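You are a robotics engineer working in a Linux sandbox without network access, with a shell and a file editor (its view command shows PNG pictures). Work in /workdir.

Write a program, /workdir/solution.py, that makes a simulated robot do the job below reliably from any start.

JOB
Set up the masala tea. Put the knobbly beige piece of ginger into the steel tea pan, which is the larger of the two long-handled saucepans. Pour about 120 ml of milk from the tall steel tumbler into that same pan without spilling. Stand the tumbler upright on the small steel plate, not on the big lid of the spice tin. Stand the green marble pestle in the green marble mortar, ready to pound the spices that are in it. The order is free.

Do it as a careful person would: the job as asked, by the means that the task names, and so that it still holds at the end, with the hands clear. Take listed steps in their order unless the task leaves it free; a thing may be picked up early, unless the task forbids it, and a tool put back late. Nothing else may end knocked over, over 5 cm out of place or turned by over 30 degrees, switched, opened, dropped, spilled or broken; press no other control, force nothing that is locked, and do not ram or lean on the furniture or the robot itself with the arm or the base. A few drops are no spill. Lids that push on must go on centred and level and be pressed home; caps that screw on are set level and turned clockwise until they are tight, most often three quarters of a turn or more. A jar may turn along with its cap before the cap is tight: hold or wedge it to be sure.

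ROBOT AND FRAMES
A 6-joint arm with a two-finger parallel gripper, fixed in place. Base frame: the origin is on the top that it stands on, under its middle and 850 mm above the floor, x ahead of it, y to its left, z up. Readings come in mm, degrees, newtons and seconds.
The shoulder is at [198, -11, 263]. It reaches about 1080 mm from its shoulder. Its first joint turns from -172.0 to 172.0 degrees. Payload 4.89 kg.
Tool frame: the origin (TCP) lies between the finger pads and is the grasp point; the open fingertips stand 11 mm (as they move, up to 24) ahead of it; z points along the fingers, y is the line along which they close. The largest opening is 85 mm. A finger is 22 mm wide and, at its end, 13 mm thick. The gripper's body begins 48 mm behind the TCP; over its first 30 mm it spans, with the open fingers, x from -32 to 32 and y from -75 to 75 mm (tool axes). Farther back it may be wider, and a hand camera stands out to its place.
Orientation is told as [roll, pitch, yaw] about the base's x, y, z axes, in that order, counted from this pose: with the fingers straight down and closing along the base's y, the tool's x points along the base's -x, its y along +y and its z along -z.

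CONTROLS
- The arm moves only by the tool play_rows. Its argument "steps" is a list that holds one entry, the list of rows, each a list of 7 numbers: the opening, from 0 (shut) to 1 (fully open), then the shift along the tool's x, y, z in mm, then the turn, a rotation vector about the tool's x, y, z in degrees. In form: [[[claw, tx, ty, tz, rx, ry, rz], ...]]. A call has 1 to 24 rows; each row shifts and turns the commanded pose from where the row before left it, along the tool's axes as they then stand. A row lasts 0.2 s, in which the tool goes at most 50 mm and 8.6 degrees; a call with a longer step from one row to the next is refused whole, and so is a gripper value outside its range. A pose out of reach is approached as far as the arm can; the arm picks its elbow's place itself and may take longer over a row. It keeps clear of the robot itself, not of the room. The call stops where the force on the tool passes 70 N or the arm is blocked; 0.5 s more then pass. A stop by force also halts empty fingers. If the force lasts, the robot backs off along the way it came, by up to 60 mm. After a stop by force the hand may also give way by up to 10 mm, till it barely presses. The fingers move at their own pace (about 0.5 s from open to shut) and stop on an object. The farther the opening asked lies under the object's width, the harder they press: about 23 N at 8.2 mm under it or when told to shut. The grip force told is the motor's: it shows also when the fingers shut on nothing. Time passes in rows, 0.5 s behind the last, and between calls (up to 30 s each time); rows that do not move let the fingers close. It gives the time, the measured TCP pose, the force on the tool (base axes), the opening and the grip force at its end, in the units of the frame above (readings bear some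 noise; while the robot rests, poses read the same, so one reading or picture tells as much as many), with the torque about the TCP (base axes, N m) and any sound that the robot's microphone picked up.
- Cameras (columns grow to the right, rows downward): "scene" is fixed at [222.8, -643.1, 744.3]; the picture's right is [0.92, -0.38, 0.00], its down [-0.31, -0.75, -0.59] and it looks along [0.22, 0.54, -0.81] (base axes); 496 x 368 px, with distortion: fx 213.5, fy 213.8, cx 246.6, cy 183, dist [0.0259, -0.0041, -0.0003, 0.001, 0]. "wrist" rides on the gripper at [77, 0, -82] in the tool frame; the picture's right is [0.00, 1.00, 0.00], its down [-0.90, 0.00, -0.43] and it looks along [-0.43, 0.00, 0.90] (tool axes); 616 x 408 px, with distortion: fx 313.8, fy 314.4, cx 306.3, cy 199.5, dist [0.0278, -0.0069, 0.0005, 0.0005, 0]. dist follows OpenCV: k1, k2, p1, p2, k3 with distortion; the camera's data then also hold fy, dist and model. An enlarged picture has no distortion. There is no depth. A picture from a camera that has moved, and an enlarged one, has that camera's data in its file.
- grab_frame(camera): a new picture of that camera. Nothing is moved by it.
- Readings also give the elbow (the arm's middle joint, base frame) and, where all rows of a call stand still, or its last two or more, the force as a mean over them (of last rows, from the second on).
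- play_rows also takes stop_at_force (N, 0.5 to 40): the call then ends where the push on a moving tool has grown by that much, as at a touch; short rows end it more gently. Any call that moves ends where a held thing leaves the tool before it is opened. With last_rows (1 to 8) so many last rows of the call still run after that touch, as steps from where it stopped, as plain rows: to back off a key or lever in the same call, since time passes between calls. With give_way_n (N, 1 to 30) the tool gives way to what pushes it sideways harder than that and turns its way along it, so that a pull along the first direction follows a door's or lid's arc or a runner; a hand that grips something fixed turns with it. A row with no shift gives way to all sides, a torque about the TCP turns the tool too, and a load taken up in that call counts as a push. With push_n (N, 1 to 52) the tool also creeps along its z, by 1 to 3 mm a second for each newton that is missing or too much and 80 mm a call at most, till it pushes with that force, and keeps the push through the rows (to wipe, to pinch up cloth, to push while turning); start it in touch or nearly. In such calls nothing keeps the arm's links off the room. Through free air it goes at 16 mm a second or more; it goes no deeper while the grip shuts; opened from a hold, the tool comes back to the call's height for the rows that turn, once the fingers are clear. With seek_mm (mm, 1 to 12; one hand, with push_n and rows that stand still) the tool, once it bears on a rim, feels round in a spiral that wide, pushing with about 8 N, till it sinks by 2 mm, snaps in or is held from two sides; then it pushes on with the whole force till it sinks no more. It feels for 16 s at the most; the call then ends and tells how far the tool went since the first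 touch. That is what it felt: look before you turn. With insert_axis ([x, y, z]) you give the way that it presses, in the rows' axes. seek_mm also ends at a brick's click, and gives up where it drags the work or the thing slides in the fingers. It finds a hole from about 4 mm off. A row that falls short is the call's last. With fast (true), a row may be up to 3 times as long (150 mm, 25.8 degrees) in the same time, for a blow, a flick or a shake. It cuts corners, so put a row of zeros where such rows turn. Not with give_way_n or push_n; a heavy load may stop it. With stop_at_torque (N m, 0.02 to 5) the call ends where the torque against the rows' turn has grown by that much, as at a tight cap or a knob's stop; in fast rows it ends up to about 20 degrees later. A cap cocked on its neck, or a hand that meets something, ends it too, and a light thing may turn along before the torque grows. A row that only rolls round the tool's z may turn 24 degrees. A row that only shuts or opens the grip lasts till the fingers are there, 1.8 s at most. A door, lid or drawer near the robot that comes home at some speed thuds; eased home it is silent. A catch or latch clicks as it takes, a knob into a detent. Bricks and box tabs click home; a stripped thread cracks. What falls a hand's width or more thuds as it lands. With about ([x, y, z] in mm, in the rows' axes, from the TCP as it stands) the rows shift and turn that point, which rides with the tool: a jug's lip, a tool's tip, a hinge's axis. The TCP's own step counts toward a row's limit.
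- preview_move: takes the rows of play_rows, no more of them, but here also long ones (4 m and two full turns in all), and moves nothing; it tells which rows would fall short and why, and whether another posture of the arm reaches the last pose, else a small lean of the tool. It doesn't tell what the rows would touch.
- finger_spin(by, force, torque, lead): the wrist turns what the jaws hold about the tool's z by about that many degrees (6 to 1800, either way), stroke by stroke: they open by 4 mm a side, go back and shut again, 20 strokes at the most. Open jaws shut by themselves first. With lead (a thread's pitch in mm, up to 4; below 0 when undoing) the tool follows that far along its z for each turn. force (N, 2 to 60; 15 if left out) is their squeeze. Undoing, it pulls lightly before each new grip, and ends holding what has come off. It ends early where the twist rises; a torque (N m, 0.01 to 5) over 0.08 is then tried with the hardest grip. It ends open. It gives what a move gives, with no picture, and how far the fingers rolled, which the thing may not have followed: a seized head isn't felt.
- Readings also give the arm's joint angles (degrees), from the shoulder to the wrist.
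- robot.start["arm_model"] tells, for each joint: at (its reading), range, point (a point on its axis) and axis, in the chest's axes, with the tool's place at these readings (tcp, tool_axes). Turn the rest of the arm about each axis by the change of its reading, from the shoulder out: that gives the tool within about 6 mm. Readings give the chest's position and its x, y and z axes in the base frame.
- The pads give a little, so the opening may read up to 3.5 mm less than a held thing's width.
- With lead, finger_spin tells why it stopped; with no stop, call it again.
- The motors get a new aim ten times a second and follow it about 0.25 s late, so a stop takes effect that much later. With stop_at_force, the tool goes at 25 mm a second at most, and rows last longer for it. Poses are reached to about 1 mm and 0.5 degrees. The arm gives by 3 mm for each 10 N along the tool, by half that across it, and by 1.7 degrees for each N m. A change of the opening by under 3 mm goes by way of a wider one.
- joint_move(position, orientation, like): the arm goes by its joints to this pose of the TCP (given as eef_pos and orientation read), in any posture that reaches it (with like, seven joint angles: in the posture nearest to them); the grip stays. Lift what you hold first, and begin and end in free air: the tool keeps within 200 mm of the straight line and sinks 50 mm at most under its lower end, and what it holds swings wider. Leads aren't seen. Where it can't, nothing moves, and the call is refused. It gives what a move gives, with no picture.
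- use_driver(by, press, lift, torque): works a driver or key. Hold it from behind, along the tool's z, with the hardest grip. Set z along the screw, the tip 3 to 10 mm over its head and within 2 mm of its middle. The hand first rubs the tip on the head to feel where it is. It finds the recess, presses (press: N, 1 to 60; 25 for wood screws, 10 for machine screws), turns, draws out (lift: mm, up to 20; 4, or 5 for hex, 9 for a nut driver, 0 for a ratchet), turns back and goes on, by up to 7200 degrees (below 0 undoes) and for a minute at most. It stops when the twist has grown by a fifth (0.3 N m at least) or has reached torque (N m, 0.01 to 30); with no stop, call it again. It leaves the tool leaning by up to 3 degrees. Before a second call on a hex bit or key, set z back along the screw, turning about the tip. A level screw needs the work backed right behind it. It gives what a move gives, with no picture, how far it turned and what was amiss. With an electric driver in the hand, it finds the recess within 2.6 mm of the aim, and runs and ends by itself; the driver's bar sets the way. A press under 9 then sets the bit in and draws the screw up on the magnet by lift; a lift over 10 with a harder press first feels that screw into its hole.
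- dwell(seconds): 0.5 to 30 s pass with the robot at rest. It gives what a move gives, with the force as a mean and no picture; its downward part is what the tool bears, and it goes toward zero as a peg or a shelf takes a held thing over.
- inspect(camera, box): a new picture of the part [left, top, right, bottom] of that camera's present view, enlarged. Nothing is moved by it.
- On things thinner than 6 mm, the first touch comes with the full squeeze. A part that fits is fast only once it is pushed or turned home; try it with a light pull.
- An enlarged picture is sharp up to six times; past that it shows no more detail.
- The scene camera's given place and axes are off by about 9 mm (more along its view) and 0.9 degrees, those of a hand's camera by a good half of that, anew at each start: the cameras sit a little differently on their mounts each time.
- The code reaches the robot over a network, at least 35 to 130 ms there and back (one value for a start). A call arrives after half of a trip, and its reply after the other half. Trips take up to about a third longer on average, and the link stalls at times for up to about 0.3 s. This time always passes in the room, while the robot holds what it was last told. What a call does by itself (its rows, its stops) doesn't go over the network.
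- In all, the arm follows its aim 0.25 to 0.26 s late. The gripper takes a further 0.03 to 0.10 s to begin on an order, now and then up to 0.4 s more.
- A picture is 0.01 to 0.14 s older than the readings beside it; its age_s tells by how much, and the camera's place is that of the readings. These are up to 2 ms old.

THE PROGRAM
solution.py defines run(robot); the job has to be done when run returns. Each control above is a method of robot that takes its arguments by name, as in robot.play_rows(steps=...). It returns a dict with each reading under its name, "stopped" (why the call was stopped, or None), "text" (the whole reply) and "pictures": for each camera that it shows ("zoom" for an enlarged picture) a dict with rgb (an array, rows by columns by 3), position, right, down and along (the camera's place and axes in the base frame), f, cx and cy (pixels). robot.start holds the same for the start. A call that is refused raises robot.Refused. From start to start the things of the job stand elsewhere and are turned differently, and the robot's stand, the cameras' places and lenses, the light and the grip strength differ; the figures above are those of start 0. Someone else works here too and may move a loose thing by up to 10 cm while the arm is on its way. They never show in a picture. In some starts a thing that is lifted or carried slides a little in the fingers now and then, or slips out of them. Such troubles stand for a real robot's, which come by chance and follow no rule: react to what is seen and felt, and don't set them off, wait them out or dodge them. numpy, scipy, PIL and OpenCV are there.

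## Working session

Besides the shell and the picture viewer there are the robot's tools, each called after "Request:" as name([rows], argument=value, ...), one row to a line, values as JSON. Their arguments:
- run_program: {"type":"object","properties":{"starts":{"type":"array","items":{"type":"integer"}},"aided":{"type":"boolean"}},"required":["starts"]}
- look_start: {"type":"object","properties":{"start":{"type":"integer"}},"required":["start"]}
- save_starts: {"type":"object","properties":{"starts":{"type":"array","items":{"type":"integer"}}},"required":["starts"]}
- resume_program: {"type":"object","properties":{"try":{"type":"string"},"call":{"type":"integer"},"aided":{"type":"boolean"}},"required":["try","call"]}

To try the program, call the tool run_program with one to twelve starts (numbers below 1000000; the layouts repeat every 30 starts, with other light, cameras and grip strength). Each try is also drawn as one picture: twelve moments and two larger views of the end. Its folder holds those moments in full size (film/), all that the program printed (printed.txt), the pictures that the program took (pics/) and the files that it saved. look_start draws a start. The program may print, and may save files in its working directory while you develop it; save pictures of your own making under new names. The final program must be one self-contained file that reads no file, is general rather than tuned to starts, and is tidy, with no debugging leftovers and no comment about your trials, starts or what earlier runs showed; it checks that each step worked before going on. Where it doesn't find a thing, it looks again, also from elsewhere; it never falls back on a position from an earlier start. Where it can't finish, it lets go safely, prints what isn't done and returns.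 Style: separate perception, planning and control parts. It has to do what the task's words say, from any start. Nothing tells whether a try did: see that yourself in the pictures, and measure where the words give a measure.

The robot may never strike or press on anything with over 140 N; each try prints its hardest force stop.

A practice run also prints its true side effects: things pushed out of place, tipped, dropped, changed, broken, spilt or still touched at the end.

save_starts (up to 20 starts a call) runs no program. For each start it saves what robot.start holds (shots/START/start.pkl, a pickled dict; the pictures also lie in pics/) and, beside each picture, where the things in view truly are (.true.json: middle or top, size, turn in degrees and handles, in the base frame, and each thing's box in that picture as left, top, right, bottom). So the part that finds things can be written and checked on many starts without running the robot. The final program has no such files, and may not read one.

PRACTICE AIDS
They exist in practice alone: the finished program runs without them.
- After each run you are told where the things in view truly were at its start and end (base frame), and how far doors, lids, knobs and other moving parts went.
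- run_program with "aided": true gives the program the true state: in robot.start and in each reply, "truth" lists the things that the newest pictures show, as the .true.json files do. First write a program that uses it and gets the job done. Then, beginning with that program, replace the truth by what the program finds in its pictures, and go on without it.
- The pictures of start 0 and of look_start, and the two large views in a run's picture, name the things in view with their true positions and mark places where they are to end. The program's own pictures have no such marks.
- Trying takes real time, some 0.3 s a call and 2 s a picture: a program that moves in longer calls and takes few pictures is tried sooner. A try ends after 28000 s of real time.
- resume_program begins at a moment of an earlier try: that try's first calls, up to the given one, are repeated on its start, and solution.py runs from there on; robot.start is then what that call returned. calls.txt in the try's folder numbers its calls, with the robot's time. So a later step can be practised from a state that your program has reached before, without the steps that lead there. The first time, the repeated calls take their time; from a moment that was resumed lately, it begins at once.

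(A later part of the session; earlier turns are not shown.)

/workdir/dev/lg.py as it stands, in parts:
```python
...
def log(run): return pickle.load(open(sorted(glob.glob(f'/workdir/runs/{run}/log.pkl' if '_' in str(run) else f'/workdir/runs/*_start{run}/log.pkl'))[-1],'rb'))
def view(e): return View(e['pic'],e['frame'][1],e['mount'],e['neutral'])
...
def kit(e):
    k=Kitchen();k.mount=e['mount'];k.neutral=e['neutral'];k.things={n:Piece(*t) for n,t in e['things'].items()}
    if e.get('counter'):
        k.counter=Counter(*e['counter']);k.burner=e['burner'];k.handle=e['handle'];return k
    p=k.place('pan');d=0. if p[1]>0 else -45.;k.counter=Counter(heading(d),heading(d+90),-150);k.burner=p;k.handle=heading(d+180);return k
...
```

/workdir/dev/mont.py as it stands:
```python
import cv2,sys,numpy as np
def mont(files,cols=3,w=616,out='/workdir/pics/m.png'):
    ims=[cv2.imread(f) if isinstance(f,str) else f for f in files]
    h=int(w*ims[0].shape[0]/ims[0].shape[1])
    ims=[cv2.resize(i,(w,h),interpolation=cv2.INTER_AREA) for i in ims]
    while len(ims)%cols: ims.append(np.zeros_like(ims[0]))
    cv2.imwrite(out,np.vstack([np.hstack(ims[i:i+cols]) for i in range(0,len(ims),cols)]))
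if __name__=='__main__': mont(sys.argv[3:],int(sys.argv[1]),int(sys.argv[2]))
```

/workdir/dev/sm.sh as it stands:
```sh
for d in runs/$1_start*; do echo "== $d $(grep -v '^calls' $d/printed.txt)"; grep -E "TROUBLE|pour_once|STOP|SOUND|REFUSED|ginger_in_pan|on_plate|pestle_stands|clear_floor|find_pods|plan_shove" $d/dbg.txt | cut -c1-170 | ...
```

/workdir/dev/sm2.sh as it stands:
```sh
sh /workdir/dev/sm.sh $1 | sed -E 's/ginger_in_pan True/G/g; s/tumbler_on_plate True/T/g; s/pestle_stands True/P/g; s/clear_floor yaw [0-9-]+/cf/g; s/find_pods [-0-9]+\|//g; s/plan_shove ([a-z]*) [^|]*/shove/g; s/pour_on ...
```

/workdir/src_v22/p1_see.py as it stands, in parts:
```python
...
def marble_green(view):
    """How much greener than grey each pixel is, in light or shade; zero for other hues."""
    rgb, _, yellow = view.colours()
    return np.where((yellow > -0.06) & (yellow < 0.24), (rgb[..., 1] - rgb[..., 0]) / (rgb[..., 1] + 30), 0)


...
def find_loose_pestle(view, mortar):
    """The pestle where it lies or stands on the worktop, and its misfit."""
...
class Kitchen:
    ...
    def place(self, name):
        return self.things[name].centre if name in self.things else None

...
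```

Request:
run_program(starts=[434,435,438,439,440,441,450,480,451,452,453,457])

```text
start 434: the program ran to its end; ended at 911 s after 258 calls; force stops 0; side effects: none; picture: runs/039_start434/film.png
truly, at the start (base frame, mm): ginger piece middle [545.0, -724.0, 7.0], turned -45.0 degrees; steel tea pan middle [772.0, -461.0, 176.0], turned 135.0 degrees; tall steel tumbler middle [238.0, -301.0, 53.0], turned -97.0 degrees; small steel plate middle [362.0, -69.0, 7.0], turned 117.0 degrees; marble pestle middle [562.0, -513.0, 15.0], turned -89.0 degrees; marble mortar middle [411.0, -563.0, 27.0], turned 74.0 degrees
truly, at the end (base frame, mm): steel tea pan middle [772.0, -461.0, 176.0], turned 135.0 degrees; tall steel tumbler middle [359.0, -73.0, 57.0], turned -123.0 degrees; small steel plate middle [362.0, -69.0, 7.0], turned 117.0 degrees; marble pestle middle [412.0, -556.0, 68.0], turned 87.0 degrees; marble mortar middle [411.0, -563.0, 27.0], turned 74.0 degrees; clove middle [434.0, -568.0, 22.0], turned 146.0 degrees; left burner knob middle [692.0, -628.0, 56.0], turned to 0.0 degrees (shut 0.0, open 165.0); small steel cup middle [481.0, -276.0, 15.0], turned -45.0 degrees
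truly, parts that move: left burner knob turns from 0 (shut) to 165 (open) degrees: 0 at the start, 0 to 0 on the way, 0 at the end; right burner knob turns from 0 (shut) to 165 (open) degrees: 0 at the start, 0 to 0 on the way, 0 at the end; left pantry cupboard door turns from 0 (shut) to 108 (open) degrees: 0 at the start, 0 to 0 on the way, 0 at the end
calls 258 pics 41 cpu 62 t 911.2

start 435: the program ran to its end; ended at 789 s after 298 calls; force stops 0; side effects: none; picture: runs/039_start435/film.png
truly, at the start (base frame, mm): ginger piece middle [387.0, -547.0, 7.0], turned 108.0 degrees; steel tea pan middle [772.0, -461.0, 176.0], turned 135.0 degrees; tall steel tumbler middle [220.0, -337.0, 53.0], turned 40.0 degrees; small steel plate middle [349.0, -165.0, 7.0], turned 121.0 degrees; marble pestle middle [523.0, -357.0, 15.0], turned 74.0 degrees; marble mortar middle [480.0, -610.0, 27.0], turned 156.0 degrees
truly, at the end (base frame, mm): steel tea pan middle [772.0, -461.0, 176.0], turned 135.0 degrees; tall steel tumbler middle [348.0, -167.0, 57.0], turned 17.0 degrees; small steel plate middle [349.0, -165.0, 7.0], turned 121.0 degrees; marble pestle middle [477.0, -600.0, 68.0], turned -44.0 degrees; marble mortar middle [480.0, -610.0, 27.0], turned 156.0 degrees; clove middle [498.0, -589.0, 27.0], turned 172.0 degrees; cardamom pod middle [484.0, -623.0, 20.0], turned 103.0 degrees; rice grain middle [548.0, -393.0, 1.0], turned 171.0 degrees; small steel cup middle [481.0, -276.0, 15.0], turned -45.0 degrees; left burner knob middle [692.0, -628.0, 56.0], turned to 0.0 degrees (shut 0.0, open 165.0)
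truly, parts that move: left burner knob turns from 0 (shut) to 165 (open) degrees: 0 at the start, 0 to 0 on the way, 0 at the end; right burner knob turns from 0 (shut) to 165 (open) degrees: 0 at the start, 0 to 0 on the way, 0 at the end
calls 298 pics 45 cpu 94 t 788.5

start 438: the program ran to its end; ended at 632 s after 246 calls; force stops 0; side effects: none; picture: runs/039_start438/film.png
truly, at the start (base frame, mm): ginger piece middle [468.0, -626.0, 7.0], turned -20.0 degrees; steel tea pan middle [772.0, -461.0, 176.0], turned 135.0 degrees; tall steel tumbler middle [221.0, -333.0, 53.0], turned 132.0 degrees; small steel plate middle [363.0, -83.0, 7.0], turned 40.0 degrees; marble pestle middle [562.0, -513.0, 15.0], turned -89.0 degrees; marble mortar middle [350.0, -505.0, 27.0], turned 147.0 degrees
truly, at the end (base frame, mm): steel tea pan middle [772.0, -461.0, 176.0], turned 135.0 degrees; tall steel tumbler middle [363.0, -87.0, 57.0], turned 144.0 degrees; small steel plate middle [363.0, -83.0, 7.0], turned 40.0 degrees; marble pestle middle [341.0, -499.0, 68.0], turned -17.0 degrees; marble mortar middle [350.0, -505.0, 27.0], turned 147.0 degrees; cardamom pod middle [361.0, -521.0, 21.0], turned 0.0 degrees; clove middle [363.0, -509.0, 19.0], turned -58.0 degrees; clove middle [365.0, -500.0, 19.0], turned -76.0 degrees; clove middle [354.0, -513.0, 19.0], turned -33.0 degrees; cardamom pod middle [346.0, -519.0, 20.0], turned 90.0 degrees; clove middle [358.0, -484.0, 21.0], turned -140.0 degrees; left burner knob middle [692.0, -628.0, 56.0], turned to 0.0 degrees (shut 0.0, open 165.0); small steel cup middle [481.0, -276.0, 15.0], turned -45.0 degrees; peppercorn middle [483.0, -279.0, 6.0], turned -45.0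 degrees; peppercorn middle [477.0, -278.0, 6.0], turned 29.0 degrees; peppercorn middle [490.0, -279.0, 6.0], turned -143.0 degrees
truly, parts that move: left burner knob turns from 0 (shut) to 165 (open) degrees: 0 at the start, 0 to 0 on the way, 0 at the end; right burner knob turns from 0 (shut) to 165 (open) degrees: 0 at the start, 0 to 0 on the way, 0 at the end
calls 246 pics 40 cpu 62 t 631.6

start 439: the program ran to its end; ended at 692 s after 256 calls; force stops 0; side effects: none; picture: runs/039_start439/film.png
truly, at the start (base frame, mm): ginger piece middle [538.0, -662.0, 7.0], turned -129.0 degrees; steel tea pan middle [772.0, -461.0, 176.0], turned 135.0 degrees; tall steel tumbler middle [244.0, -313.0, 53.0], turned 120.0 degrees; small steel plate middle [370.0, -183.0, 7.0], turned -1.0 degrees; marble pestle middle [562.0, -513.0, 15.0], turned -89.0 degrees; marble mortar middle [455.0, -420.0, 27.0], turned 85.0 degrees
truly, at the end (base frame, mm): steel tea pan middle [772.0, -461.0, 176.0], turned 135.0 degrees; tall steel tumbler middle [369.0, -187.0, 57.0], turned 97.0 degrees; small steel plate middle [370.0, -183.0, 7.0], turned -1.0 degrees; marble pestle middle [453.0, -413.0, 68.0], turned 92.0 degrees; marble mortar middle [455.0, -420.0, 27.0], turned 85.0 degrees; clove middle [465.0, -434.0, 20.0], turned -124.0 degrees; clove middle [454.0, -433.0, 19.0], turned -98.0 degrees; cardamom pod middle [448.0, -435.0, 20.0], turned -73.0 degrees; cardamom pod middle [437.0, -426.0, 21.0], turned 46.0 degrees; clove middle [474.0, -414.0, 20.0], turned 118.0 degrees; rice grain middle [548.0, -393.0, 1.0], turned 171.0 degrees; left burner knob middle [692.0, -628.0, 56.0], turned to 0.0 degrees (shut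 0.0, open 165.0); peel crumb middle [682.0, -434.0, 1.0], turned -60.0 degrees; small steel cup middle [481.0, -276.0, 15.0], turned -45.0 degrees; left pan support middle [830.0, -515.0, 103.0], turned -47.0 degrees
truly, parts that move: left burner knob turns from 0 (shut) to 165 (open) degrees: 0 at the start, 0 to 0 on the way, 0 at the end; right burner knob turns from 0 (shut) to 165 (open) degrees: 0 at the start, 0 to 0 on the way, 0 at the end
calls 256 pics 41 cpu 74 t 691.6

start 440: the program ran to its end; ended at 879 s after 362 calls; force stops 0; side effects: none; picture: runs/039_start440/film.png
truly, at the start (base frame, mm): ginger piece middle [459.0, -609.0, 7.0], turned -90.0 degrees; steel tea pan middle [737.0, -425.0, 176.0], turned 135.0 degrees; tall steel tumbler middle [366.0, -312.0, 53.0], turned 55.0 degrees; small steel plate middle [322.0, -97.0, 7.0], turned 77.0 degrees; marble pestle middle [527.0, -478.0, 15.0], turned -89.0 degrees; marble mortar middle [379.0, -522.0, 27.0], turned 18.0 degrees
truly, at the end (base frame, mm): steel tea pan middle [737.0, -425.0, 176.0], turned 135.0 degrees; tall steel tumbler middle [321.0, -100.0, 57.0], turned 99.0 degrees; small steel plate middle [322.0, -97.0, 7.0], turned 77.0 degrees; marble pestle middle [379.0, -513.0, 68.0], turned 109.0 degrees; marble mortar middle [379.0, -522.0, 27.0], turned 18.0 degrees; clove middle [391.0, -547.0, 25.0], turned 93.0 degrees; clove middle [391.0, -500.0, 22.0], turned 153.0 degrees; clove middle [370.0, -539.0, 20.0], turned 148.0 degrees; clove middle [365.0, -531.0, 20.0], turned 180.0 degrees; cardamom pod middle [359.0, -525.0, 21.0], turned -116.0 degrees; left burner knob middle [657.0, -593.0, 56.0], turned to 0.0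 degrees (shut 0.0, open 165.0); rice grain middle [513.0, -358.0, 1.0], turned 171.0 degrees; left pan support middle [795.0, -479.0, 103.0], turned -47.0 degrees; small steel cup middle [446.0, -240.0, 15.0], turned -45.0 degrees; peppercorn middle [437.0, -241.0, 6.0], turned 64.0 degrees; peppercorn middle [446.0, -234.0, 6.0], turned -16.0 degrees
truly, parts that move: left burner knob turns from 0 (shut) to 165 (open) degrees: 0 at the start, 0 to 0 on the way, 0 at the end; right burner knob turns from 0 (shut) to 165 (open) degrees: 0 at the start, 0 to 0 on the way, 0 at the end
calls 362 pics 56 cpu 108 t 879.3

start 441: the program ran to its end; ended at 769 s after 304 calls; force stops 0; side effects: none; picture: runs/039_start441/film.png
truly, at the start (base frame, mm): ginger piece middle [604.0, -386.0, 7.0], turned -98.0 degrees; steel tea pan middle [737.0, -425.0, 176.0], turned 135.0 degrees; tall steel tumbler middle [270.0, -289.0, 53.0], turned 37.0 degrees; small steel plate middle [351.0, -148.0, 7.0], turned -171.0 degrees; marble pestle middle [527.0, -478.0, 15.0], turned -89.0 degrees; marble mortar middle [345.0, -424.0, 27.0], turned -167.0 degrees
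truly, at the end (base frame, mm): steel tea pan middle [737.0, -425.0, 176.0], turned 135.0 degrees; tall steel tumbler middle [347.0, -151.0, 57.0], turned 36.0 degrees; small steel plate middle [351.0, -148.0, 7.0], turned -171.0 degrees; marble pestle middle [344.0, -423.0, 68.0], turned -152.0 degrees; marble mortar middle [345.0, -424.0, 27.0], turned -167.0 degrees; cardamom pod middle [350.0, -444.0, 21.0], turned 151.0 degrees; cardamom pod middle [365.0, -427.0, 21.0], turned 40.0 degrees; clove middle [330.0, -444.0, 22.0], turned -27.0 degrees; clove middle [366.0, -409.0, 22.0], turned -24.0 degrees; clove middle [360.0, -403.0, 22.0], turned -36.0 degrees; rice grain middle [513.0, -358.0, 1.0], turned 171.0 degrees; left burner knob middle [657.0, -593.0, 56.0], turned to 0.0 degrees (shut 0.0, open 165.0); small steel cup middle [446.0, -240.0, 15.0], turned -45.0 degrees; peppercorn middle [446.0, -234.0, 6.0], turned -16.0 degrees; peppercorn middle [449.0, -227.0, 6.0], turned -41.0 degrees; left pan support middle [795.0, -479.0, 103.0], turned -47.0 degrees
truly, parts that move: left burner knob turns from 0 (shut) to 165 (open) degrees: 0 at the start, 0 to 0 on the way, 0 at the end; right burner knob turns from 0 (shut) to 165 (open) degrees: 0 at the start, 0 to 0 on the way, 0 at the end
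calls 304 pics 43 cpu 79 t 769.0

start 450: the program ran to its end; ended at 731 s after 250 calls; force stops 0; side effects: none; picture: runs/039_start450/film.png
truly, at the start (base frame, mm): ginger piece middle [545.0, -735.0, 7.0], turned 23.0 degrees; steel tea pan middle [772.0, -461.0, 176.0], turned 135.0 degrees; tall steel tumbler middle [355.0, -353.0, 53.0], turned -27.0 degrees; small steel plate middle [325.0, -155.0, 7.0], turned -30.0 degrees; marble pestle middle [459.0, -600.0, 15.0], turned -24.0 degrees; marble mortar middle [403.0, -486.0, 27.0], turned -44.0 degrees
truly, at the end (base frame, mm): steel tea pan middle [772.0, -461.0, 176.0], turned 135.0 degrees; tall steel tumbler middle [322.0, -158.0, 57.0], turned 9.0 degrees; small steel plate middle [325.0, -155.0, 7.0], turned -30.0 degrees; marble pestle middle [402.0, -495.0, 68.0], turned 141.0 degrees; marble mortar middle [403.0, -486.0, 27.0], turned -44.0 degrees; clove middle [380.0, -487.0, 24.0], turned -93.0 degrees; clove middle [379.0, -482.0, 22.0], turned 75.0 degrees; clove middle [386.0, -475.0, 20.0], turned 110.0 degrees; left burner knob middle [692.0, -628.0, 56.0], turned to 0.0 degrees (shut 0.0, open 165.0); small steel cup middle [481.0, -276.0, 15.0], turned -45.0 degrees
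truly, parts that move: left burner knob turns from 0 (shut) to 165 (open) degrees: 0 at the start, 0 to 0 on the way, 0 at the end; right burner knob turns from 0 (shut) to 165 (open) degrees: 0 at the start, 0 to 0 on the way, 0 at the end; left pantry cupboard door turns from 0 (shut) to 108 (open) degrees: 0 at the start, 0 to 0 on the way, 0 at the end
calls 250 pics 39 cpu 66 t 731.2

start 480: the program ran to its end; ended at 981 s after 314 calls; force stops 0; side effects: none; picture: runs/039_start480/film.png
truly, at the start (base frame, mm): ginger piece middle [545.0, -735.0, 7.0], turned 23.0 degrees; steel tea pan middle [772.0, -461.0, 176.0], turned 135.0 degrees; tall steel tumbler middle [355.0, -353.0, 53.0], turned -27.0 degrees; small steel plate middle [325.0, -155.0, 7.0], turned -30.0 degrees; marble pestle middle [459.0, -600.0, 15.0], turned -24.0 degrees; marble mortar middle [403.0, -486.0, 27.0], turned -44.0 degrees
truly, at the end (base frame, mm): steel tea pan middle [772.0, -461.0, 176.0], turned 135.0 degrees; tall steel tumbler middle [326.0, -158.0, 57.0], turned 87.0 degrees; small steel plate middle [325.0, -155.0, 7.0], turned -30.0 degrees; marble pestle middle [397.0, -491.0, 68.0], turned 162.0 degrees; marble mortar middle [403.0, -486.0, 27.0], turned -44.0 degrees; clove middle [383.0, -508.0, 26.0], turned 47.0 degrees; clove middle [379.0, -483.0, 22.0], turned 71.0 degrees; clove middle [422.0, -486.0, 20.0], turned 115.0 degrees; clove middle [382.0, -474.0, 22.0], turned 93.0 degrees; left burner knob middle [692.0, -628.0, 56.0], turned to 0.0 degrees (shut 0.0, open 165.0); small steel cup middle [481.0, -276.0, 15.0], turned -45.0 degrees
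truly, parts that move: left burner knob turns from 0 (shut) to 165 (open) degrees: 0 at the start, 0 to 0 on the way, 0 at the end; right burner knob turns from 0 (shut) to 165 (open) degrees: 0 at the start, 0 to 0 on the way, 0 at the end; left pantry cupboard door turns from 0 (shut) to 108 (open) degrees: 0 at the start, 0 to 0 on the way, 0 at the end
calls 314 pics 49 cpu 62 t 980.9

start 451: the program ran to its end; ended at 1613 s after 505 calls; force stops 0; side effects: none; picture: runs/039_start451/film.png
truly, at the start (base frame, mm): ginger piece middle [615.0, -776.0, 7.0], turned -55.0 degrees; steel tea pan middle [772.0, -461.0, 176.0], turned 135.0 degrees; tall steel tumbler middle [374.0, -342.0, 53.0], turned -118.0 degrees; small steel plate middle [417.0, -154.0, 7.0], turned -178.0 degrees; marble pestle middle [364.0, -537.0, 15.0], turned 163.0 degrees; marble mortar middle [474.0, -442.0, 27.0], turned -31.0 degrees
truly, at the end (base frame, mm): steel tea pan middle [772.0, -461.0, 176.0], turned 135.0 degrees; tall steel tumbler middle [415.0, -156.0, 57.0], turned -93.0 degrees; small steel plate middle [417.0, -154.0, 7.0], turned -178.0 degrees; marble pestle middle [478.0, -441.0, 68.0], turned -1.0 degrees; marble mortar middle [474.0, -442.0, 27.0], turned -31.0 degrees; cardamom pod middle [467.0, -419.0, 22.0], turned -78.0 degrees; small steel cup middle [481.0, -276.0, 15.0], turned -45.0 degrees; left burner knob middle [692.0, -628.0, 56.0], turned to 0.0 degrees (shut 0.0, open 165.0)
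truly, parts that move: left burner knob turns from 0 (shut) to 165 (open) degrees: 0 at the start, 0 to 0 on the way, 0 at the end; right burner knob turns from 0 (shut) to 165 (open) degrees: 0 at the start, 0 to 0 on the way, 0 at the end; left pantry cupboard door turns from 0 (shut) to 108 (open) degrees: 0 at the start, 0 to 0 on the way, 0 at the end; right crockery cupboard door turns from 0 (shut) to 108 (open) degrees: 0 at the start, 0 to 0 on the way, 0 at the end
calls 505 pics 80 cpu 96 t 1612.7

start 452: the program ran to its end; ended at 1270 s after 701 calls; force stops 0; side effects: none; picture: runs/039_start452/film.png
truly, at the start (base frame, mm): ginger piece middle [492.0, -609.0, 7.0], turned -59.0 degrees; steel tea pan middle [772.0, -461.0, 176.0], turned 135.0 degrees; tall steel tumbler middle [207.0, -289.0, 53.0], turned -143.0 degrees; small steel plate middle [443.0, -141.0, 7.0], turned -139.0 degrees; marble pestle middle [513.0, -455.0, 15.0], turned -125.0 degrees; marble mortar middle [439.0, -382.0, 27.0], turned 141.0 degrees
truly, at the end (base frame, mm): steel tea pan middle [772.0, -461.0, 176.0], turned 135.0 degrees; tall steel tumbler middle [441.0, -142.0, 57.0], turned 165.0 degrees; small steel plate middle [443.0, -141.0, 7.0], turned -139.0 degrees; marble pestle middle [513.0, -455.0, 15.0], turned -125.0 degrees; marble mortar middle [439.0, -382.0, 27.0], turned 141.0 degrees; cardamom pod middle [448.0, -396.0, 20.0], turned -17.0 degrees; clove middle [449.0, -387.0, 19.0], turned -62.0 degrees; cardamom pod middle [433.0, -390.0, 20.0], turned 91.0 degrees; clove middle [451.0, -378.0, 19.0], turned -87.0 degrees; clove middle [426.0, -377.0, 19.0], turned -45.0 degrees; clove middle [449.0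, -364.0, 20.0], turned -144.0 degrees; rice grain middle [548.0, -393.0, 1.0], turned 171.0 degrees; left burner knob middle [692.0, -628.0, 56.0], turned to 0.0 degrees (shut 0.0, open 165.0); peppercorn middle [485.0, -290.0, 6.0], turned -143.0 degrees; small steel cup middle [481.0, -276.0, 15.0], turned -45.0 degrees; peppercorn middle [483.0, -279.0, 6.0], turned -45.0 degrees
truly, parts that move: left burner knob turns from 0 (shut) to 165 (open) degrees: 0 at the start, 0 to 0 on the way, 0 at the end; right burner knob turns from 0 (shut) to 165 (open) degrees: 0 at the start, 0 to 0 on the way, 0 at the end
Not done: standing the pestle in the mortar, as the pestle is not where it was.
calls 701 pics 141 cpu 211 t 1270.3

start 453: the program ran to its end; ended at 784 s after 327 calls; force stops 0; side effects: none; picture: runs/039_start453/film.png
truly, at the start (base frame, mm): ginger piece middle [638.0, -692.0, 7.0], turned 7.0 degrees; steel tea pan middle [772.0, -461.0, 176.0], turned 135.0 degrees; tall steel tumbler middle [323.0, -256.0, 53.0], turned 129.0 degrees; small steel plate middle [295.0, -90.0, 7.0], turned 60.0 degrees; marble pestle middle [562.0, -513.0, 15.0], turned -89.0 degrees; marble mortar middle [497.0, -493.0, 27.0], turned -45.0 degrees; coriander cup middle [634.0, 26.0, 23.0], turned -45.0 degrees; cinnamon cup middle [570.0, 43.0, 23.0], turned -45.0 degrees; black pepper cup middle [587.0, -21.0, 23.0], turned -45.0 degrees; fennel cup middle [651.0, -38.0, 23.0], turned -45.0 degrees; round spice tin middle [587.0, -21.0, 29.0], turned -45.0 degrees; cumin cup middle [523.0, -4.0, 23.0], turned -45.0 degrees; cinnamon bark piece middle [575.0, 46.0, 10.0], turned 137.0 degrees; cinnamon bark piece middle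 [564.0, 40.0, 10.0], turned -47.0 degrees; cloves cup middle [604.0, -85.0, 23.0], turned -45.0 degrees; cardamom cup middle [540.0, -68.0, 23.0], turned -45.0 degrees
truly, at the end (base frame, mm): steel tea pan middle [772.0, -461.0, 176.0], turned 135.0 degrees; tall steel tumbler middle [296.0, -95.0, 57.0], turned 159.0 degrees; small steel plate middle [295.0, -90.0, 7.0], turned 60.0 degrees; marble pestle middle [498.0, -495.0, 68.0], turned -49.0 degrees; marble mortar middle [497.0, -493.0, 27.0], turned -45.0 degrees; small steel cup middle [481.0, -276.0, 15.0], turned -45.0 degrees; left burner knob middle [692.0, -628.0, 56.0], turned to 0.0 degrees (shut 0.0, open 165.0)
truly, parts that move: left burner knob turns from 0 (shut) to 165 (open) degrees: 0 at the start, 0 to 0 on the way, 0 at the end; right burner knob turns from 0 (shut) to 165 (open) degrees: 0 at the start, 0 to 0 on the way, 0 at the end
calls 327 pics 47 cpu 86 t 784.3

start 457: the program ran to its end; ended at 835 s after 317 calls; force stops 0; side effects: none; picture: runs/039_start457/film.png
truly, at the start (base frame, mm): ginger piece middle [463.0, -644.0, 7.0], turned 80.0 degrees; steel tea pan middle [772.0, -461.0, 176.0], turned 135.0 degrees; tall steel tumbler middle [366.0, -345.0, 53.0], turned -179.0 degrees; small steel plate middle [306.0, -118.0, 7.0], turned 178.0 degrees; marble pestle middle [562.0, -513.0, 15.0], turned -89.0 degrees; marble mortar middle [497.0, -493.0, 27.0], turned -45.0 degrees
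truly, at the end (base frame, mm): steel tea pan middle [772.0, -461.0, 176.0], turned 135.0 degrees; tall steel tumbler middle [305.0, -123.0, 57.0], turned -135.0 degrees; small steel plate middle [306.0, -118.0, 7.0], turned 178.0 degrees; marble pestle middle [497.0, -502.0, 68.0], turned 113.0 degrees; marble mortar middle [497.0, -493.0, 27.0], turned -45.0 degrees; cardamom pod middle [505.0, -476.0, 21.0], turned -89.0 degrees; small steel cup middle [481.0, -276.0, 15.0], turned -45.0 degrees; left burner knob middle [692.0, -628.0, 56.0], turned to 0.0 degrees (shut 0.0, open 165.0)
truly, parts that move: left burner knob turns from 0 (shut) to 165 (open) degrees: 0 at the start, 0 to 0 on the way, 0 at the end; right burner knob turns from 0 (shut) to 165 (open) degrees: 0 at the start, 0 to 0 on the way, 0 at the end; left pantry cupboard door turns from 0 (shut) to 108 (open) degrees: 0 at the start, 0 to 0 on the way, 0 at the end
calls 317 pics 48 cpu 96 t 834.8
```

```bash
cd /workdir; sh dev/sm2.sh 039; echo; grep -v dwell runs/039_start452/dbg.txt | sed -n '25,120p' | cut -c1-220
```

```text
== runs/039_start434 
G| 0.0 poured 112 left 88| 0.0 poured 118 left 82|T|cf 17.20|P|
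== runs/039_start435 
G| 0.0 poured 121 left 78|T|cf 21.10|cf 17.78|cf 16.88|P|
== runs/039_start438 
G| 0.0 poured 124 left 75|T|cf 17.30|P|
== runs/039_start439 
G| 0.0 poured 124 left 73|T|cf 17.82|cf 17.20|P|
== runs/039_start440 
G| 0.0 poured 123 left 73|T|cf 20.70|cf 17.30|pestle_stands False|TROUBLE in stand_pestle the pestle is not seen upright in the mortar |pestle_stands False|cf 17.08|P|
== runs/039_start441 
shove|shove|shove|G| 0.0 poured 119 left 82|T|cf 19.80|cf 17.50|P|
== runs/039_start450 
G| 0.0 poured 114 left 85|T|cf 17.30|P|
== runs/039_start451 
shove|shove|shove|G|TROUBLE in snap the tumbler has slid in the fingers | 0.0 poured 106 left 94|TROUBLE in pour_once the tumbler has shifted in the fingers | 0.0 poured 120 left 81|T|cf 17.46|pestle_stands False|TROUBLE in stand_pestle the pestle is not seen upright in the mortar |pestle_stands False|cf 17.43|P|
== runs/039_start452 Not done: standing the pestle in the mortar, as the pestle is not where it was.
G|TROUBLE in pour_milk the tumbler has shifted in the fingers | 0.0 poured 120 left 75|T|TROUBLE in arrive the pestle is not where it was |TROUBLE in arrive the pestle is not where it was |TROUBLE in arrive the pestle is not where it was |TROUBLE in arrive the pestle is not where it was |TROUBLE in arrive the pestle is not where it was |TROUBLE in arrive the pestle is not where it was |TROUBLE in arrive the pestle is not where it was |
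== runs/039_start453 
G| 0.0 poured 121 left 81|T|shove|shove|cf 18.27|cf 17.40|P|
== runs/039_start457 
G| 0.0 poured 125 left 71|T|shove|shove|cf 21.32|cf 20.10|cf 17.50|P|
== runs/039_start480 
G|TROUBLE in snap the tumbler has slid in the fingers | 0.0 poured 116 left 83|T|cf 17.20|P|

[164] confirm tumbler True [ 208.6 -287.   104.5] az0 el90 pic28
[172] take tumbler [ 210.2 -291.8   56.5  108.    80. ] w68.0 hold foot[-54.9   0.5  14.7] up80.2
[174] find_held_tumbler hold foot[-54.5   0.   14.2] up80.6 0.90 pic29 w68.0
[176] weigh 279.6 [107.9  80.2]
[180] miss [2.9 0.5] [ 594.9 -413.6  315.8  -24.4   52.3]
[182] weigh 280.6 [-24.4  52.3]
[184] find_held_tumbler hold foot[-50.   -0.   18.5] up77.8 0.98 pic30 w67.3
[184] confirm pan True [ 827.7 -515.1  209. ] az0 el90 pic30
[189] find_held_tumbler hold foot[-49.9  -0.   18.5] up77.8 0.99 pic31 w67.3
[196] miss [3.4 0.6] [ 595.  -408.2  318.7  -24.4   52.2]
[198] weigh 159.8 [-24.4  52.2]
[198] pour_once extra 0.0 poured 120 left 75
[202] find_held_tumbler hold foot[-49.6   0.   19.5] up77.6 0.66 pic32 w67.3
[202] confirm plate True [ 442.3 -142.    12.5] az0 el90 pic32
[206] find_held_tumbler hold foot[-50.    0.   18.2] up78.6 0.75 pic33 w67.3
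[209] touch_down 4.26 [ 441.3 -141.7]
[211] stand_tumbler True
[215] confirm tumbler True [ 443.2 -141.8  108.5] az0 el90 pic34
[220] confirm plate True [ 443.6 -140.7   12.5] az0 el90 pic35
[220] tumbler_on_plate True
[242] survey dir-44.9 -145 h136 mortar [ 439.6 -381.1]; pan [ 828.3 -515.2]; tin [587.8 -20.3]; tumbler [ 441.9 -142. ]; plate [ 443.6 -141.5]; cup [526.1   3.5]; pestle [ 513.6 -456.3] -124
[247] confirm mortar True [ 439.2 -381.2   54. ] az0 el90 pic41
[247] find_pods -87
[251] confirm pestle True [ 513.5 -456.1   15.4] az-125 el0 pic42
[256] find_pestle_in_mortar [ 454.  -397.6   59.7] az-48 el45 0.46 pic43 w39.3
[256] confirm pestle False [ 513.5 -456.1   15.4] az-125 el0 pic43
[256] find_pestle_in_mortar [ 454.  -397.6   59.7] az-48 el45 0.46 pic43 w39.3
[261] confirm pestle True [ 513.4 -456.7   15.4] az-125 el0 pic44
[265] find_pestle_in_mortar [ 455.2 -396.8   59.7] az-52 el45 0.44 pic45 w39.3
[265] confirm pestle False [ 513.4 -456.7   15.4] az-125 el0 pic45
[265] find_pestle_in_mortar [ 455.2 -396.8   59.7] az-52 el45 0.44 pic45 w39.3
[269] confirm pestle True [ 513.2 -456.6   15.4] az-125 el0 pic46
[273] find_pestle_in_mortar [ 455.2 -396.8   59.7] az-52 el45 0.43 pic47 w39.3
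[273] confirm pestle False [ 513.2 -456.6   15.4] az-125 el0 pic47
[273] find_pestle_in_mortar [ 455.2 -396.8   59.7] az-52 el45 0.43 pic47 w39.3
[277] confirm pestle True [ 513.3 -456.6   15.4] az-125 el0 pic48
[281] find_pestle_in_mortar [ 452.1 -405.6   66.6] az-62 el60 0.43 pic49 w39.3
[281] confirm pestle False [ 513.3 -456.6   15.4] az-125 el0 pic49
[281] find_pestle_in_mortar [ 452.1 -405.6   66.6] az-62 el60 0.43 pic49 w39.3
[285] confirm pestle True [ 513.3 -456.6   15.4] az-124 el0 pic50
[285] TROUBLE in arrive the pestle is not where it was [ 493.1 -484.8  149.2   54.7   25.6] 39.3 stopped in row 18: the force on the tool changed by as much as was asked; the commanded pose now lies on the row's line, as
[310] survey dir-44.9 -145 h135 mortar [ 439.6 -381.1]; pan [ 828.6 -515.3]; tin [588.2 -20.2]; tumbler [ 442.  -141.8]; plate [ 443.6 -141.5]; cup [526.3   3.9]; pestle [ 513.9 -456.8] -124
[314] confirm mortar True [ 439.  -381.4   54. ] az0 el90 pic56
[314] find_pods -84
[318] confirm pestle True [ 513.4 -456.4   15.4] az-125 el0 pic57
[322] miss [2.6 0.2] [ 468.6 -517.2   83.6   55.3   41.9]
[324] find_pestle_in_mortar [ 455.  -397.    59.7] az-52 el45 0.44 pic58 w39.3
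[324] confirm pestle False [ 513.4 -456.4   15.4] az-125 el0 pic58
[324] find_pestle_in_mortar [ 455.  -397.    59.7] az-52 el45 0.44 pic58 w39.3
[328] confirm pestle True [ 513.3 -457.    15.4] az-125 el0 pic59
[332] find_pestle_in_mortar [ 451.1 -406.3   66.6] az-64 el60 0.45 pic60 w39.3
[332] confirm pestle False [ 513.3 -457.    15.4] az-125 el0 pic60
[332] find_pestle_in_mortar [ 451.1 -406.3   66.6] az-64 el60 0.45 pic60 w39.3
[336] confirm pestle True [ 513.1 -456.7   15.4] az-124 el0 pic61
[341] find_pestle_in_mortar [ 451.1 -406.3   66.6] az-64 el60 0.44 pic62 w39.3
[341] confirm pestle False [ 513.1 -456.7   15.4] az-124 el0 pic62
[341] find_pestle_in_mortar [ 451.1 -406.3   66.6] az-64 el60 0.44 pic62 w39.3
[345] confirm pestle True [ 513.1 -456.7   15.4] az-125 el0 pic63
[348] miss [2.8 0.4] [ 472.8 -517.8   83.4   55.1   42. ]
[350] find_pestle_in_mortar [ 455.5 -396.4   59.7] az-50 el45 0.44 pic64 w39.3
[350] confirm pestle False [ 513.1 -456.7   15.4] az-125 el0 pic64
[350] find_pestle_in_mortar [ 455.5 -396.4   59.7] az-50 el45 0.44 pic64 w39.3
[354] confirm pestle True [ 513.4 -456.5   15.4] az-124 el0 pic65
[354] TROUBLE in arrive the pestle is not where it was [ 492.9 -485.5  147.6   54.9   25.5] 39.3 stopped in row 18: the force on the tool changed by as much as was asked; the commanded pose now lies on the row's line, as
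[379] survey dir-44.9 -145 h135 mortar [ 439.5 -381.1]; pan [ 828.1 -515.3]; tin [588.  -20.3]; tumbler [ 442.  -141.6]; plate [ 443.3 -141.3]; cup [526.5   3.1]; pestle [ 513.1 -457.7] -124
[384] confirm mortar True [ 439.2 -380.9   54. ] az0 el90 pic71
[384] find_pods -91
[388] confirm pestle True [ 513.5 -455.9   15.4] az-125 el0 pic72
[393] find_pestle_in_mortar [ 452.3 -405.5   66.6] az-68 el60 0.47 pic73 w38.5
[393] confirm pestle False [ 513.5 -455.9   15.4] az-125 el0 pic73
[393] find_pestle_in_mortar [ 452.3 -405.5   66.6] az-68 el60 0.47 pic73 w38.5
[396] miss [2.9 0.4] [ 495.7 -484.3  146.    54.8   25.7]
[398] confirm pestle True [ 513.4 -456.4   15.4] az-125 el0 pic74
[402] find_pestle_in_mortar [ 455.2 -396.5   59.7] az-52 el45 0.41 pic75 w38.5
[402] confirm pestle False [ 513.4 -456.4   15.4] az-125 el0 pic75
[402] find_pestle_in_mortar [ 455.2 -396.5   59.7] az-52 el45 0.41 pic75 w38.5
[406] confirm pestle True [ 513.3 -456.5   15.4] az-124 el0 pic76
[410] find_pestle_in_mortar [ 455.2 -396.5   59.7] az-52 el45 0.43 pic77 w38.5
[410] confirm pestle False [ 513.3 -456.5   15.4] az-124 el0 pic77
[410] find_pestle_in_mortar [ 455.2 -396.5   59.7] az-52 el45 0.43 pic77 w38.5
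[414] confirm pestle True [ 513.5 -456.6   15.4] az-125 el0 pic78
[418] find_pestle_in_mortar [ 455.2 -396.5   59.7] az-52 el45 0.45 pic79 w38.5
[418] confirm pestle False [ 513.5 -456.6   15.4] az-125 el0 pic79
[418] find_pestle_in_mortar [ 455.2 -396.5   59.7] az-52 el45 0.45 pic79 w38.5
[423] confirm pestle True [ 513.6 -456.4   15.4] az-125 el0 pic80
[423] TROUBLE in arrive the pestle is not where it was [ 492.5 -484.5  149.4   55.3   25.7] 38.5 stopped in row 18: the force on the tool changed by as much as was asked; the commanded pose now lies on the row's line, as
[429] miss [3.6 0.4] [ 571.8 -247.4  452.7  174.8   25.4]
[450] survey dir-44.9 -145 h135 mortar [ 439.4 -381.1]; pan [ 828.6 -515.3]; tin [587.8 -20.4]; tumbler [ 441.7 -142. ]; plate [ 443.4 -141.6]; cup [525.3   4. ]; pestle [ 514.  -456.8] -124
[453] miss [2.6 0.5] [ 408.  -388.1  187.7    9.8   25.3]
[455] confirm mortar True [ 439.1 -381.2   54. ] az0 el90 pic86
[455] find_pods -86
[459] confirm pestle True [ 513.3 -456.1   15.4] az-125 el0 pic87
[465] find_pestle_in_mortar [ 455.1 -396.8   59.7] az-52 el45 0.41 pic88 w39.2
[465] confirm pestle False [ 513.3 -456.1   15.4] az-125 el0 pic88
[465] find_pestle_in_mortar [ 455.1 -396.8   59.7] az-52 el45 0.41 pic88 w39.2
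[469] confirm pestle True [ 513.3 -456.4   15.4] az-124 el0 pic89
```

```bash
cd /workdir; cat dev/lg.py; python3 dev/lg.py 039_start452:42 43 58 60; sed -n 310,410p src/p1_see.py
```

```text
import sys,pickle,glob;sys.path.insert(0,'/workdir/dev')
from data import *
import cv2
from mont import mont
globals().update(src(0,1,2))
np.set_printoptions(precision=1,suppress=True,linewidth=200)
def log(run): return pickle.load(open(sorted(glob.glob(f'/workdir/runs/{run}/log.pkl' if '_' in str(run) else f'/workdir/runs/*_start{run}/log.pkl'))[-1],'rb'))
def view(e): return View(e['pic'],e['frame'][1],e['mount'],e['neutral'])
def bgr(e,g=0.8): return cv2.cvtColor(((np.asarray(e['pic']['rgb'])/255.)**g*255).astype(np.uint8),cv2.COLOR_RGB2BGR)
def kit(e):
    k=Kitchen();k.mount=e['mount'];k.neutral=e['neutral'];k.things={n:Piece(*t) for n,t in e['things'].items()}
    if e.get('counter'):
        k.counter=Counter(*e['counter']);k.burner=e['burner'];k.handle=e['handle'];return k
    p=k.place('pan');d=0. if p[1]>0 else -45.;k.counter=Counter(heading(d),heading(d+90),-150);k.burner=p;k.handle=heading(d+180);return k
if __name__=='__main__':
    ims=[]
    for a in sys.argv[1:]:
        if ':' in a: r,a=a.split(':');L=log(r)
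        im=bgr(L[int(a)]);cv2.putText(im,f'{r}:{a}',(5,20),0,.6,(0,255,255),2);ims.append(im)
    mont(ims,3 if len(ims)!=4 else 2,616 if len(ims)<=6 else 500)
    eye = view.eye - pestle.centre
    along = rays @ pestle.axis
    nearest = (along * (eye @ pestle.axis) - rays @ eye) / np.maximum(1 - along ** 2, 1e-3)
    ends = np.sort([(s * PESTLE_HALF * pestle.axis - eye) @ rays.T for s in (-1, 1)], axis=0)
    depth = np.clip(nearest, *ends)[:, None] + np.linspace(-14, 14, 9)
    s = eye @ pestle.axis + depth * along[:, None]
    out = np.sqrt(np.maximum(eye @ eye + 2 * depth * (rays @ eye)[:, None] + depth ** 2 - s ** 2, 0))
    gap = np.maximum(out - np.interp(s, *PESTLE_PROFILE.T), np.abs(s) - PESTLE_HALF).min(1)
    return 0.5 - 0.5 * np.tanh(gap / max(0.6, np.linalg.norm(eye) / view.focal[0]))


def fit_pestle(view, model, starts, hidden):
    """Fits the outline of model(parameters) to the green pixels, from the best of these starts.

    Gives the pestle, and the share of its outline's area by which the picture disagrees.
    """
    guesses = [model(np.array(start, float)) for start in starts]
    region = np.zeros(view.light.shape, np.uint8)
    scale = view.focal[0] / np.linalg.norm(guesses[0].centre - view.eye)
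    for guess in guesses:
        ends = view.project(guess.centre + np.outer([-1, 1], PESTLE_HALF * guess.axis)).round()
        cv2.line(region, *(tuple(int(v) for v in end) for end in ends), 1, int(56 * scale) + 1)
    stride = max(1, int(round(scale * 0.9)))
    rows, columns = np.nonzero(((region > 0) & ~hidden)[::stride, ::stride])
    green = marble_green(view)[::stride, ::stride][rows, columns]
    if (green > 0.07).sum() < 30:
        return guesses[0], 1.0
    green = np.clip(green / np.percentile(green[green > 0.07], 75) * 3.0 - 1.05, 0, 1)
    rays = view.rays(np.column_stack([columns, rows]) * stride)
    fits = []
    for start in np.array(starts, float):
        fit = optimize.least_squares(lambda q: pestle_cover(view, rays, model(start + q)) - green,
                                     np.full(len(start), 0.01), max_nfev=25, ftol=1e-4)
        fits.append((2 * fit.cost, tuple(start + fit.x)))
    cost, best = min(fits)
    pestle = model(np.array(best))
    return pestle, cost / max(pestle_cover(view, rays, pestle).sum(), 1.0)


def mortar_outline(view, mortar):
    if mortar is None:
        return np.zeros(view.light.shape, bool)
    return (view.outline(mortar, MORTAR_RADIUS + 2, 22, RIMS["mortar"].height)
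            | view.outline(mortar, MORTAR_RADIUS - 10, 0, 22))


def find_loose_pestle(view, mortar):
    """The pestle where it lies or stands on the worktop, and its misfit."""
    hidden = mortar_outline(view, mortar)
    mask = (marble_green(view) > 0.08) & ~hidden
    found = [(None, 1.0)]
    for pixels in blobs(cv2.morphologyEx(mask.astype(np.uint8), cv2.MORPH_CLOSE, np.ones((3, 3))), 120):
        middle, direction, extent = spread(view.on_level(pixels, PESTLE_RADIUS))
        if extent[0] > 150 or not 12 < extent[1] < 55 or not view.inside(pixels).all():
            continue
        if extent[0] > 55:
            found.append(fit_pestle(view, lambda q: Piece(at_height(q, PESTLE_RADIUS), heading(q[2])),
                                    [(*middle[:2], direction), (*middle[:2], direction + 180)], hidden))
        if found[-1][1] > 0.1 and (mortar is None or apart(middle, mortar) > MORTAR_RADIUS + 40):
            found.append(fit_pestle(view, lambda q: Piece(at_height(q, PESTLE_HALF), UP),
                                    [view.on_level(pixels, 60.0).mean(0)[:2]], hidden))
    return min(found, key=lambda f: f[1])


def outline_contrast(view, image, centres, axes):
    """For each supposed pestle, how much higher the image is on it than just beside it."""
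    centres, axes = centres[:, None], axes[:, None]
    ray = unit(centres - view.eye)
    side, facing = unit(np.cross(axes, ray)), (axes * ray).sum(-1, keepdims=True)
    along, angles = np.linspace(-38, 42, 15)[:, None], np.linspace(-75, 75, 9)[:, None]
    spine, radius = centres + along * axes, np.interp(along, *PESTLE_PROFILE.T)
    across, beyond = side * sind(angles), unit(axes - facing * ray) * cosd(angles)
    knob = centres + 43 * axes + 15 * across + 7.5 * np.sqrt(1 + 3 * facing ** 2) * beyond

    def step(points, outward):
        inner, outer = (view.sample(image, view.project(points + d * outward)) for d in (-2.2, 2.2))
        return (inner - outer).sum(1)

    length = np.sqrt(1 - facing.ravel() ** 2)
    flanks = step(spine + radius * side, side) + step(spine - radius * side, -side)
    contrast = (length * flanks + step(knob, across + beyond)) / (length * 2 * len(along) + 2 * len(angles))
    return contrast * view.sample(image, view.project(spine)).mean(1)


def green_as_mortar(view, mortar):
    """How nearly each pixel is as green as the mortar's top; its inside is duller."""
    rgb = view.colours()[0]
    green = rgb[..., 1] - rgb[..., 0]
    top = np.median(view.sample(green, view.project(circle(mortar, UP, MORTAR_TOP_RADIUS, 24)[0][None])))
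    return np.clip(1.2 * green / max(top, 3.0), 0, 1)


def find_pestle_in_mortar(views, mortar):
    """The pestle head down in the mortar, standing or leaning on the rim, and its misfit."""
    upright = level_grid(mortar[:2] - 15, mortar[:2] + 16, 1.5, MORTAR_FLOOR + PESTLE_HALF + 1).reshape(-1, 3)
    way, tilt, aside = np.reshape(np.meshgrid(np.arange(0, 360, 2), np.arange(21, 55, 3), [-3, 0, 3]), (3, -1, 1))
    rise = np.interp(tilt, *PESTLE_LEANING) - mortar[2]
    offset = RIMS["mortar"].radius - (PESTLE_RADIUS - rise * sind(tilt)) / cosd(tilt)
    toward = heading(way.ravel())
    leaning = mortar + rise * UP + offset * toward + aside * np.cross(UP, toward)
    centres = np.vstack([upright, leaning])
```

View /workdir/pics/m.png

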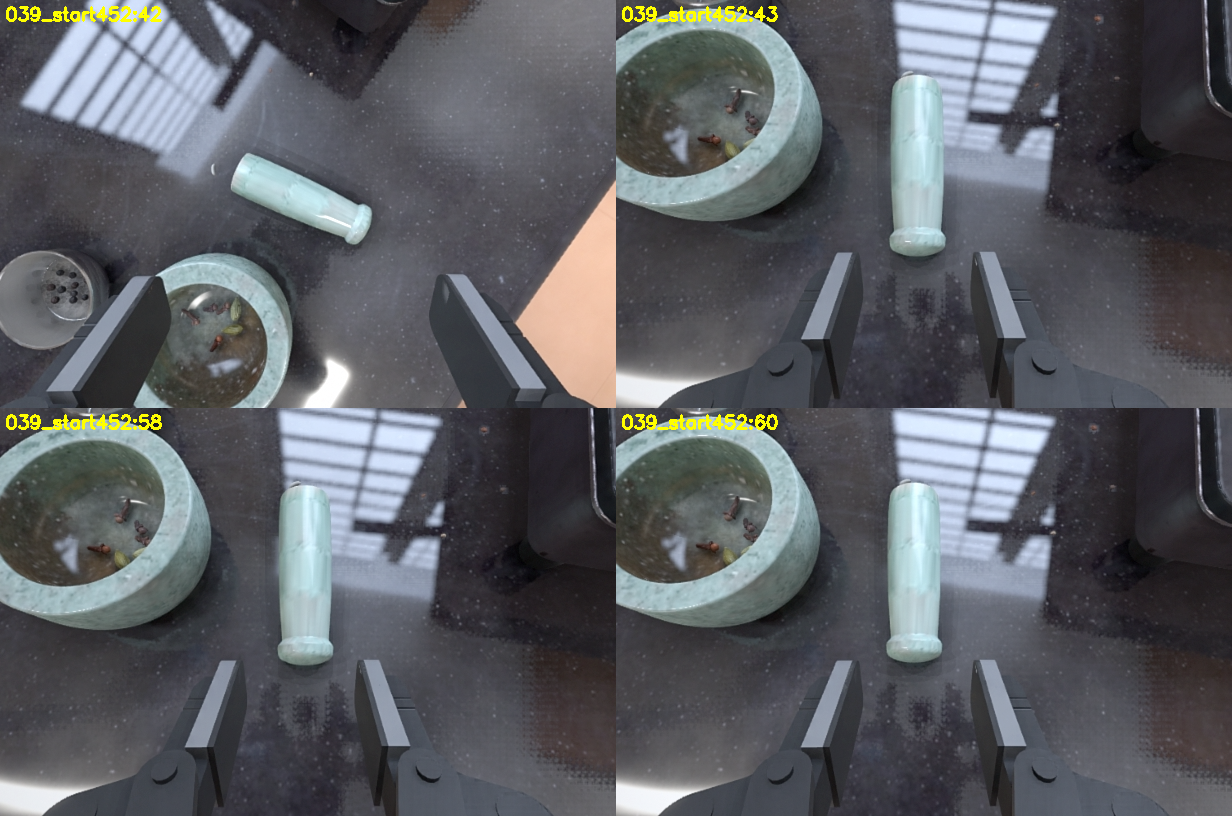

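```bash
cd /workdir; export OMP_NUM_THREADS=1 OPENBLAS_NUM_THREADS=1; cat > dev/t452.py <<'E'
from lg import *
L=log('039_start452')
ims=[]
for i in (42,43,58,60,44,46):
    e=L[i];v=view(e);k=kit(e)
    p,m=find_loose_pestle(v,k.place('mortar'));print(i,p,round(m,3))
    g=marble_green(v)
    ims.append(cv2.cvtColor(np.clip(g*1200,0,255).astype(np.uint8),cv2.COLOR_GRAY2BGR))
    ims[-1][(g>0.08)]=ims[-1][(g>0.08)]*[1,1,0.3]
mont(ims,3,616)
E
cd dev; python3 t452.py; ls; sed -n 1,40p data.py
```

```text
42 Piece(centre=array([ 513.5, -456.1,   15.4]), axis=array([-0.6, -0.8,  0. ])) 0.061
43 Piece(centre=array([ 536.1, -488.8,   50.5]), axis=array([0., 0., 1.])) 0.565
58 None 1.0
60 None 1.0
44 Piece(centre=array([ 513.4, -456.7,   15.4]), axis=array([-0.6, -0.8,  0. ])) 0.054
46 Piece(centre=array([ 513.2, -456.6,   15.4]), axis=array([-0.6, -0.8,  0. ])) 0.049
base.py
build.sh
cam.py
data.py
debug.py
e1.py
e2.py
e3.py
e4.py
e40.py
e41.py
e42.py
e43.py
e5.py
e6.py
e7.py
ed.py
hack_tip.py
held.py
kin.py
layouts.py
lg.py
mont.py
sm.sh
sm2.sh
t452.py
t_back.py
t_c2.py
t_counter.py
t_cov.py
t_dbg.py
t_fh.py
t_fh2.py
t_fh3.py
t_firm.py
t_fp.py
t_gap.py
t_held.py
t_hl.py
t_hp.py
t_hq.py
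t_hv.py
t_mor.py
t_mor2.py
t_mor3.py
t_ov.py
t_pan.py
t_pc.py
t_plan.py
t_pm.py
t_rim.py
t_rim2.py
t_see.py
t_sp.py
t_st.py
t_sv.py
t_sv2.py
t_sv3.py
t_sv4.py
t_sv5.py
t_sw.py
x_grip.py
x_pestle.py
x_press.py
x_rub.py
x_rub2.py
x_rub3.py
x_slip.py
import pickle,glob,numpy as np,sys
sys.path.insert(0,'/workdir/dev')
def logs():
    for f in sorted(glob.glob('/workdir/runs/011_*/**/log.pkl',recursive=True)):
        yield int(f.split('start')[1].split('/')[0]),*pickle.load(open(f,'rb'))
def src(*parts):
    g={}
    exec(compile(''.join(open(glob.glob('/workdir/src/p%d_*.py'%p)[0]).read() for p in parts),'sol','exec'),g);return g
```

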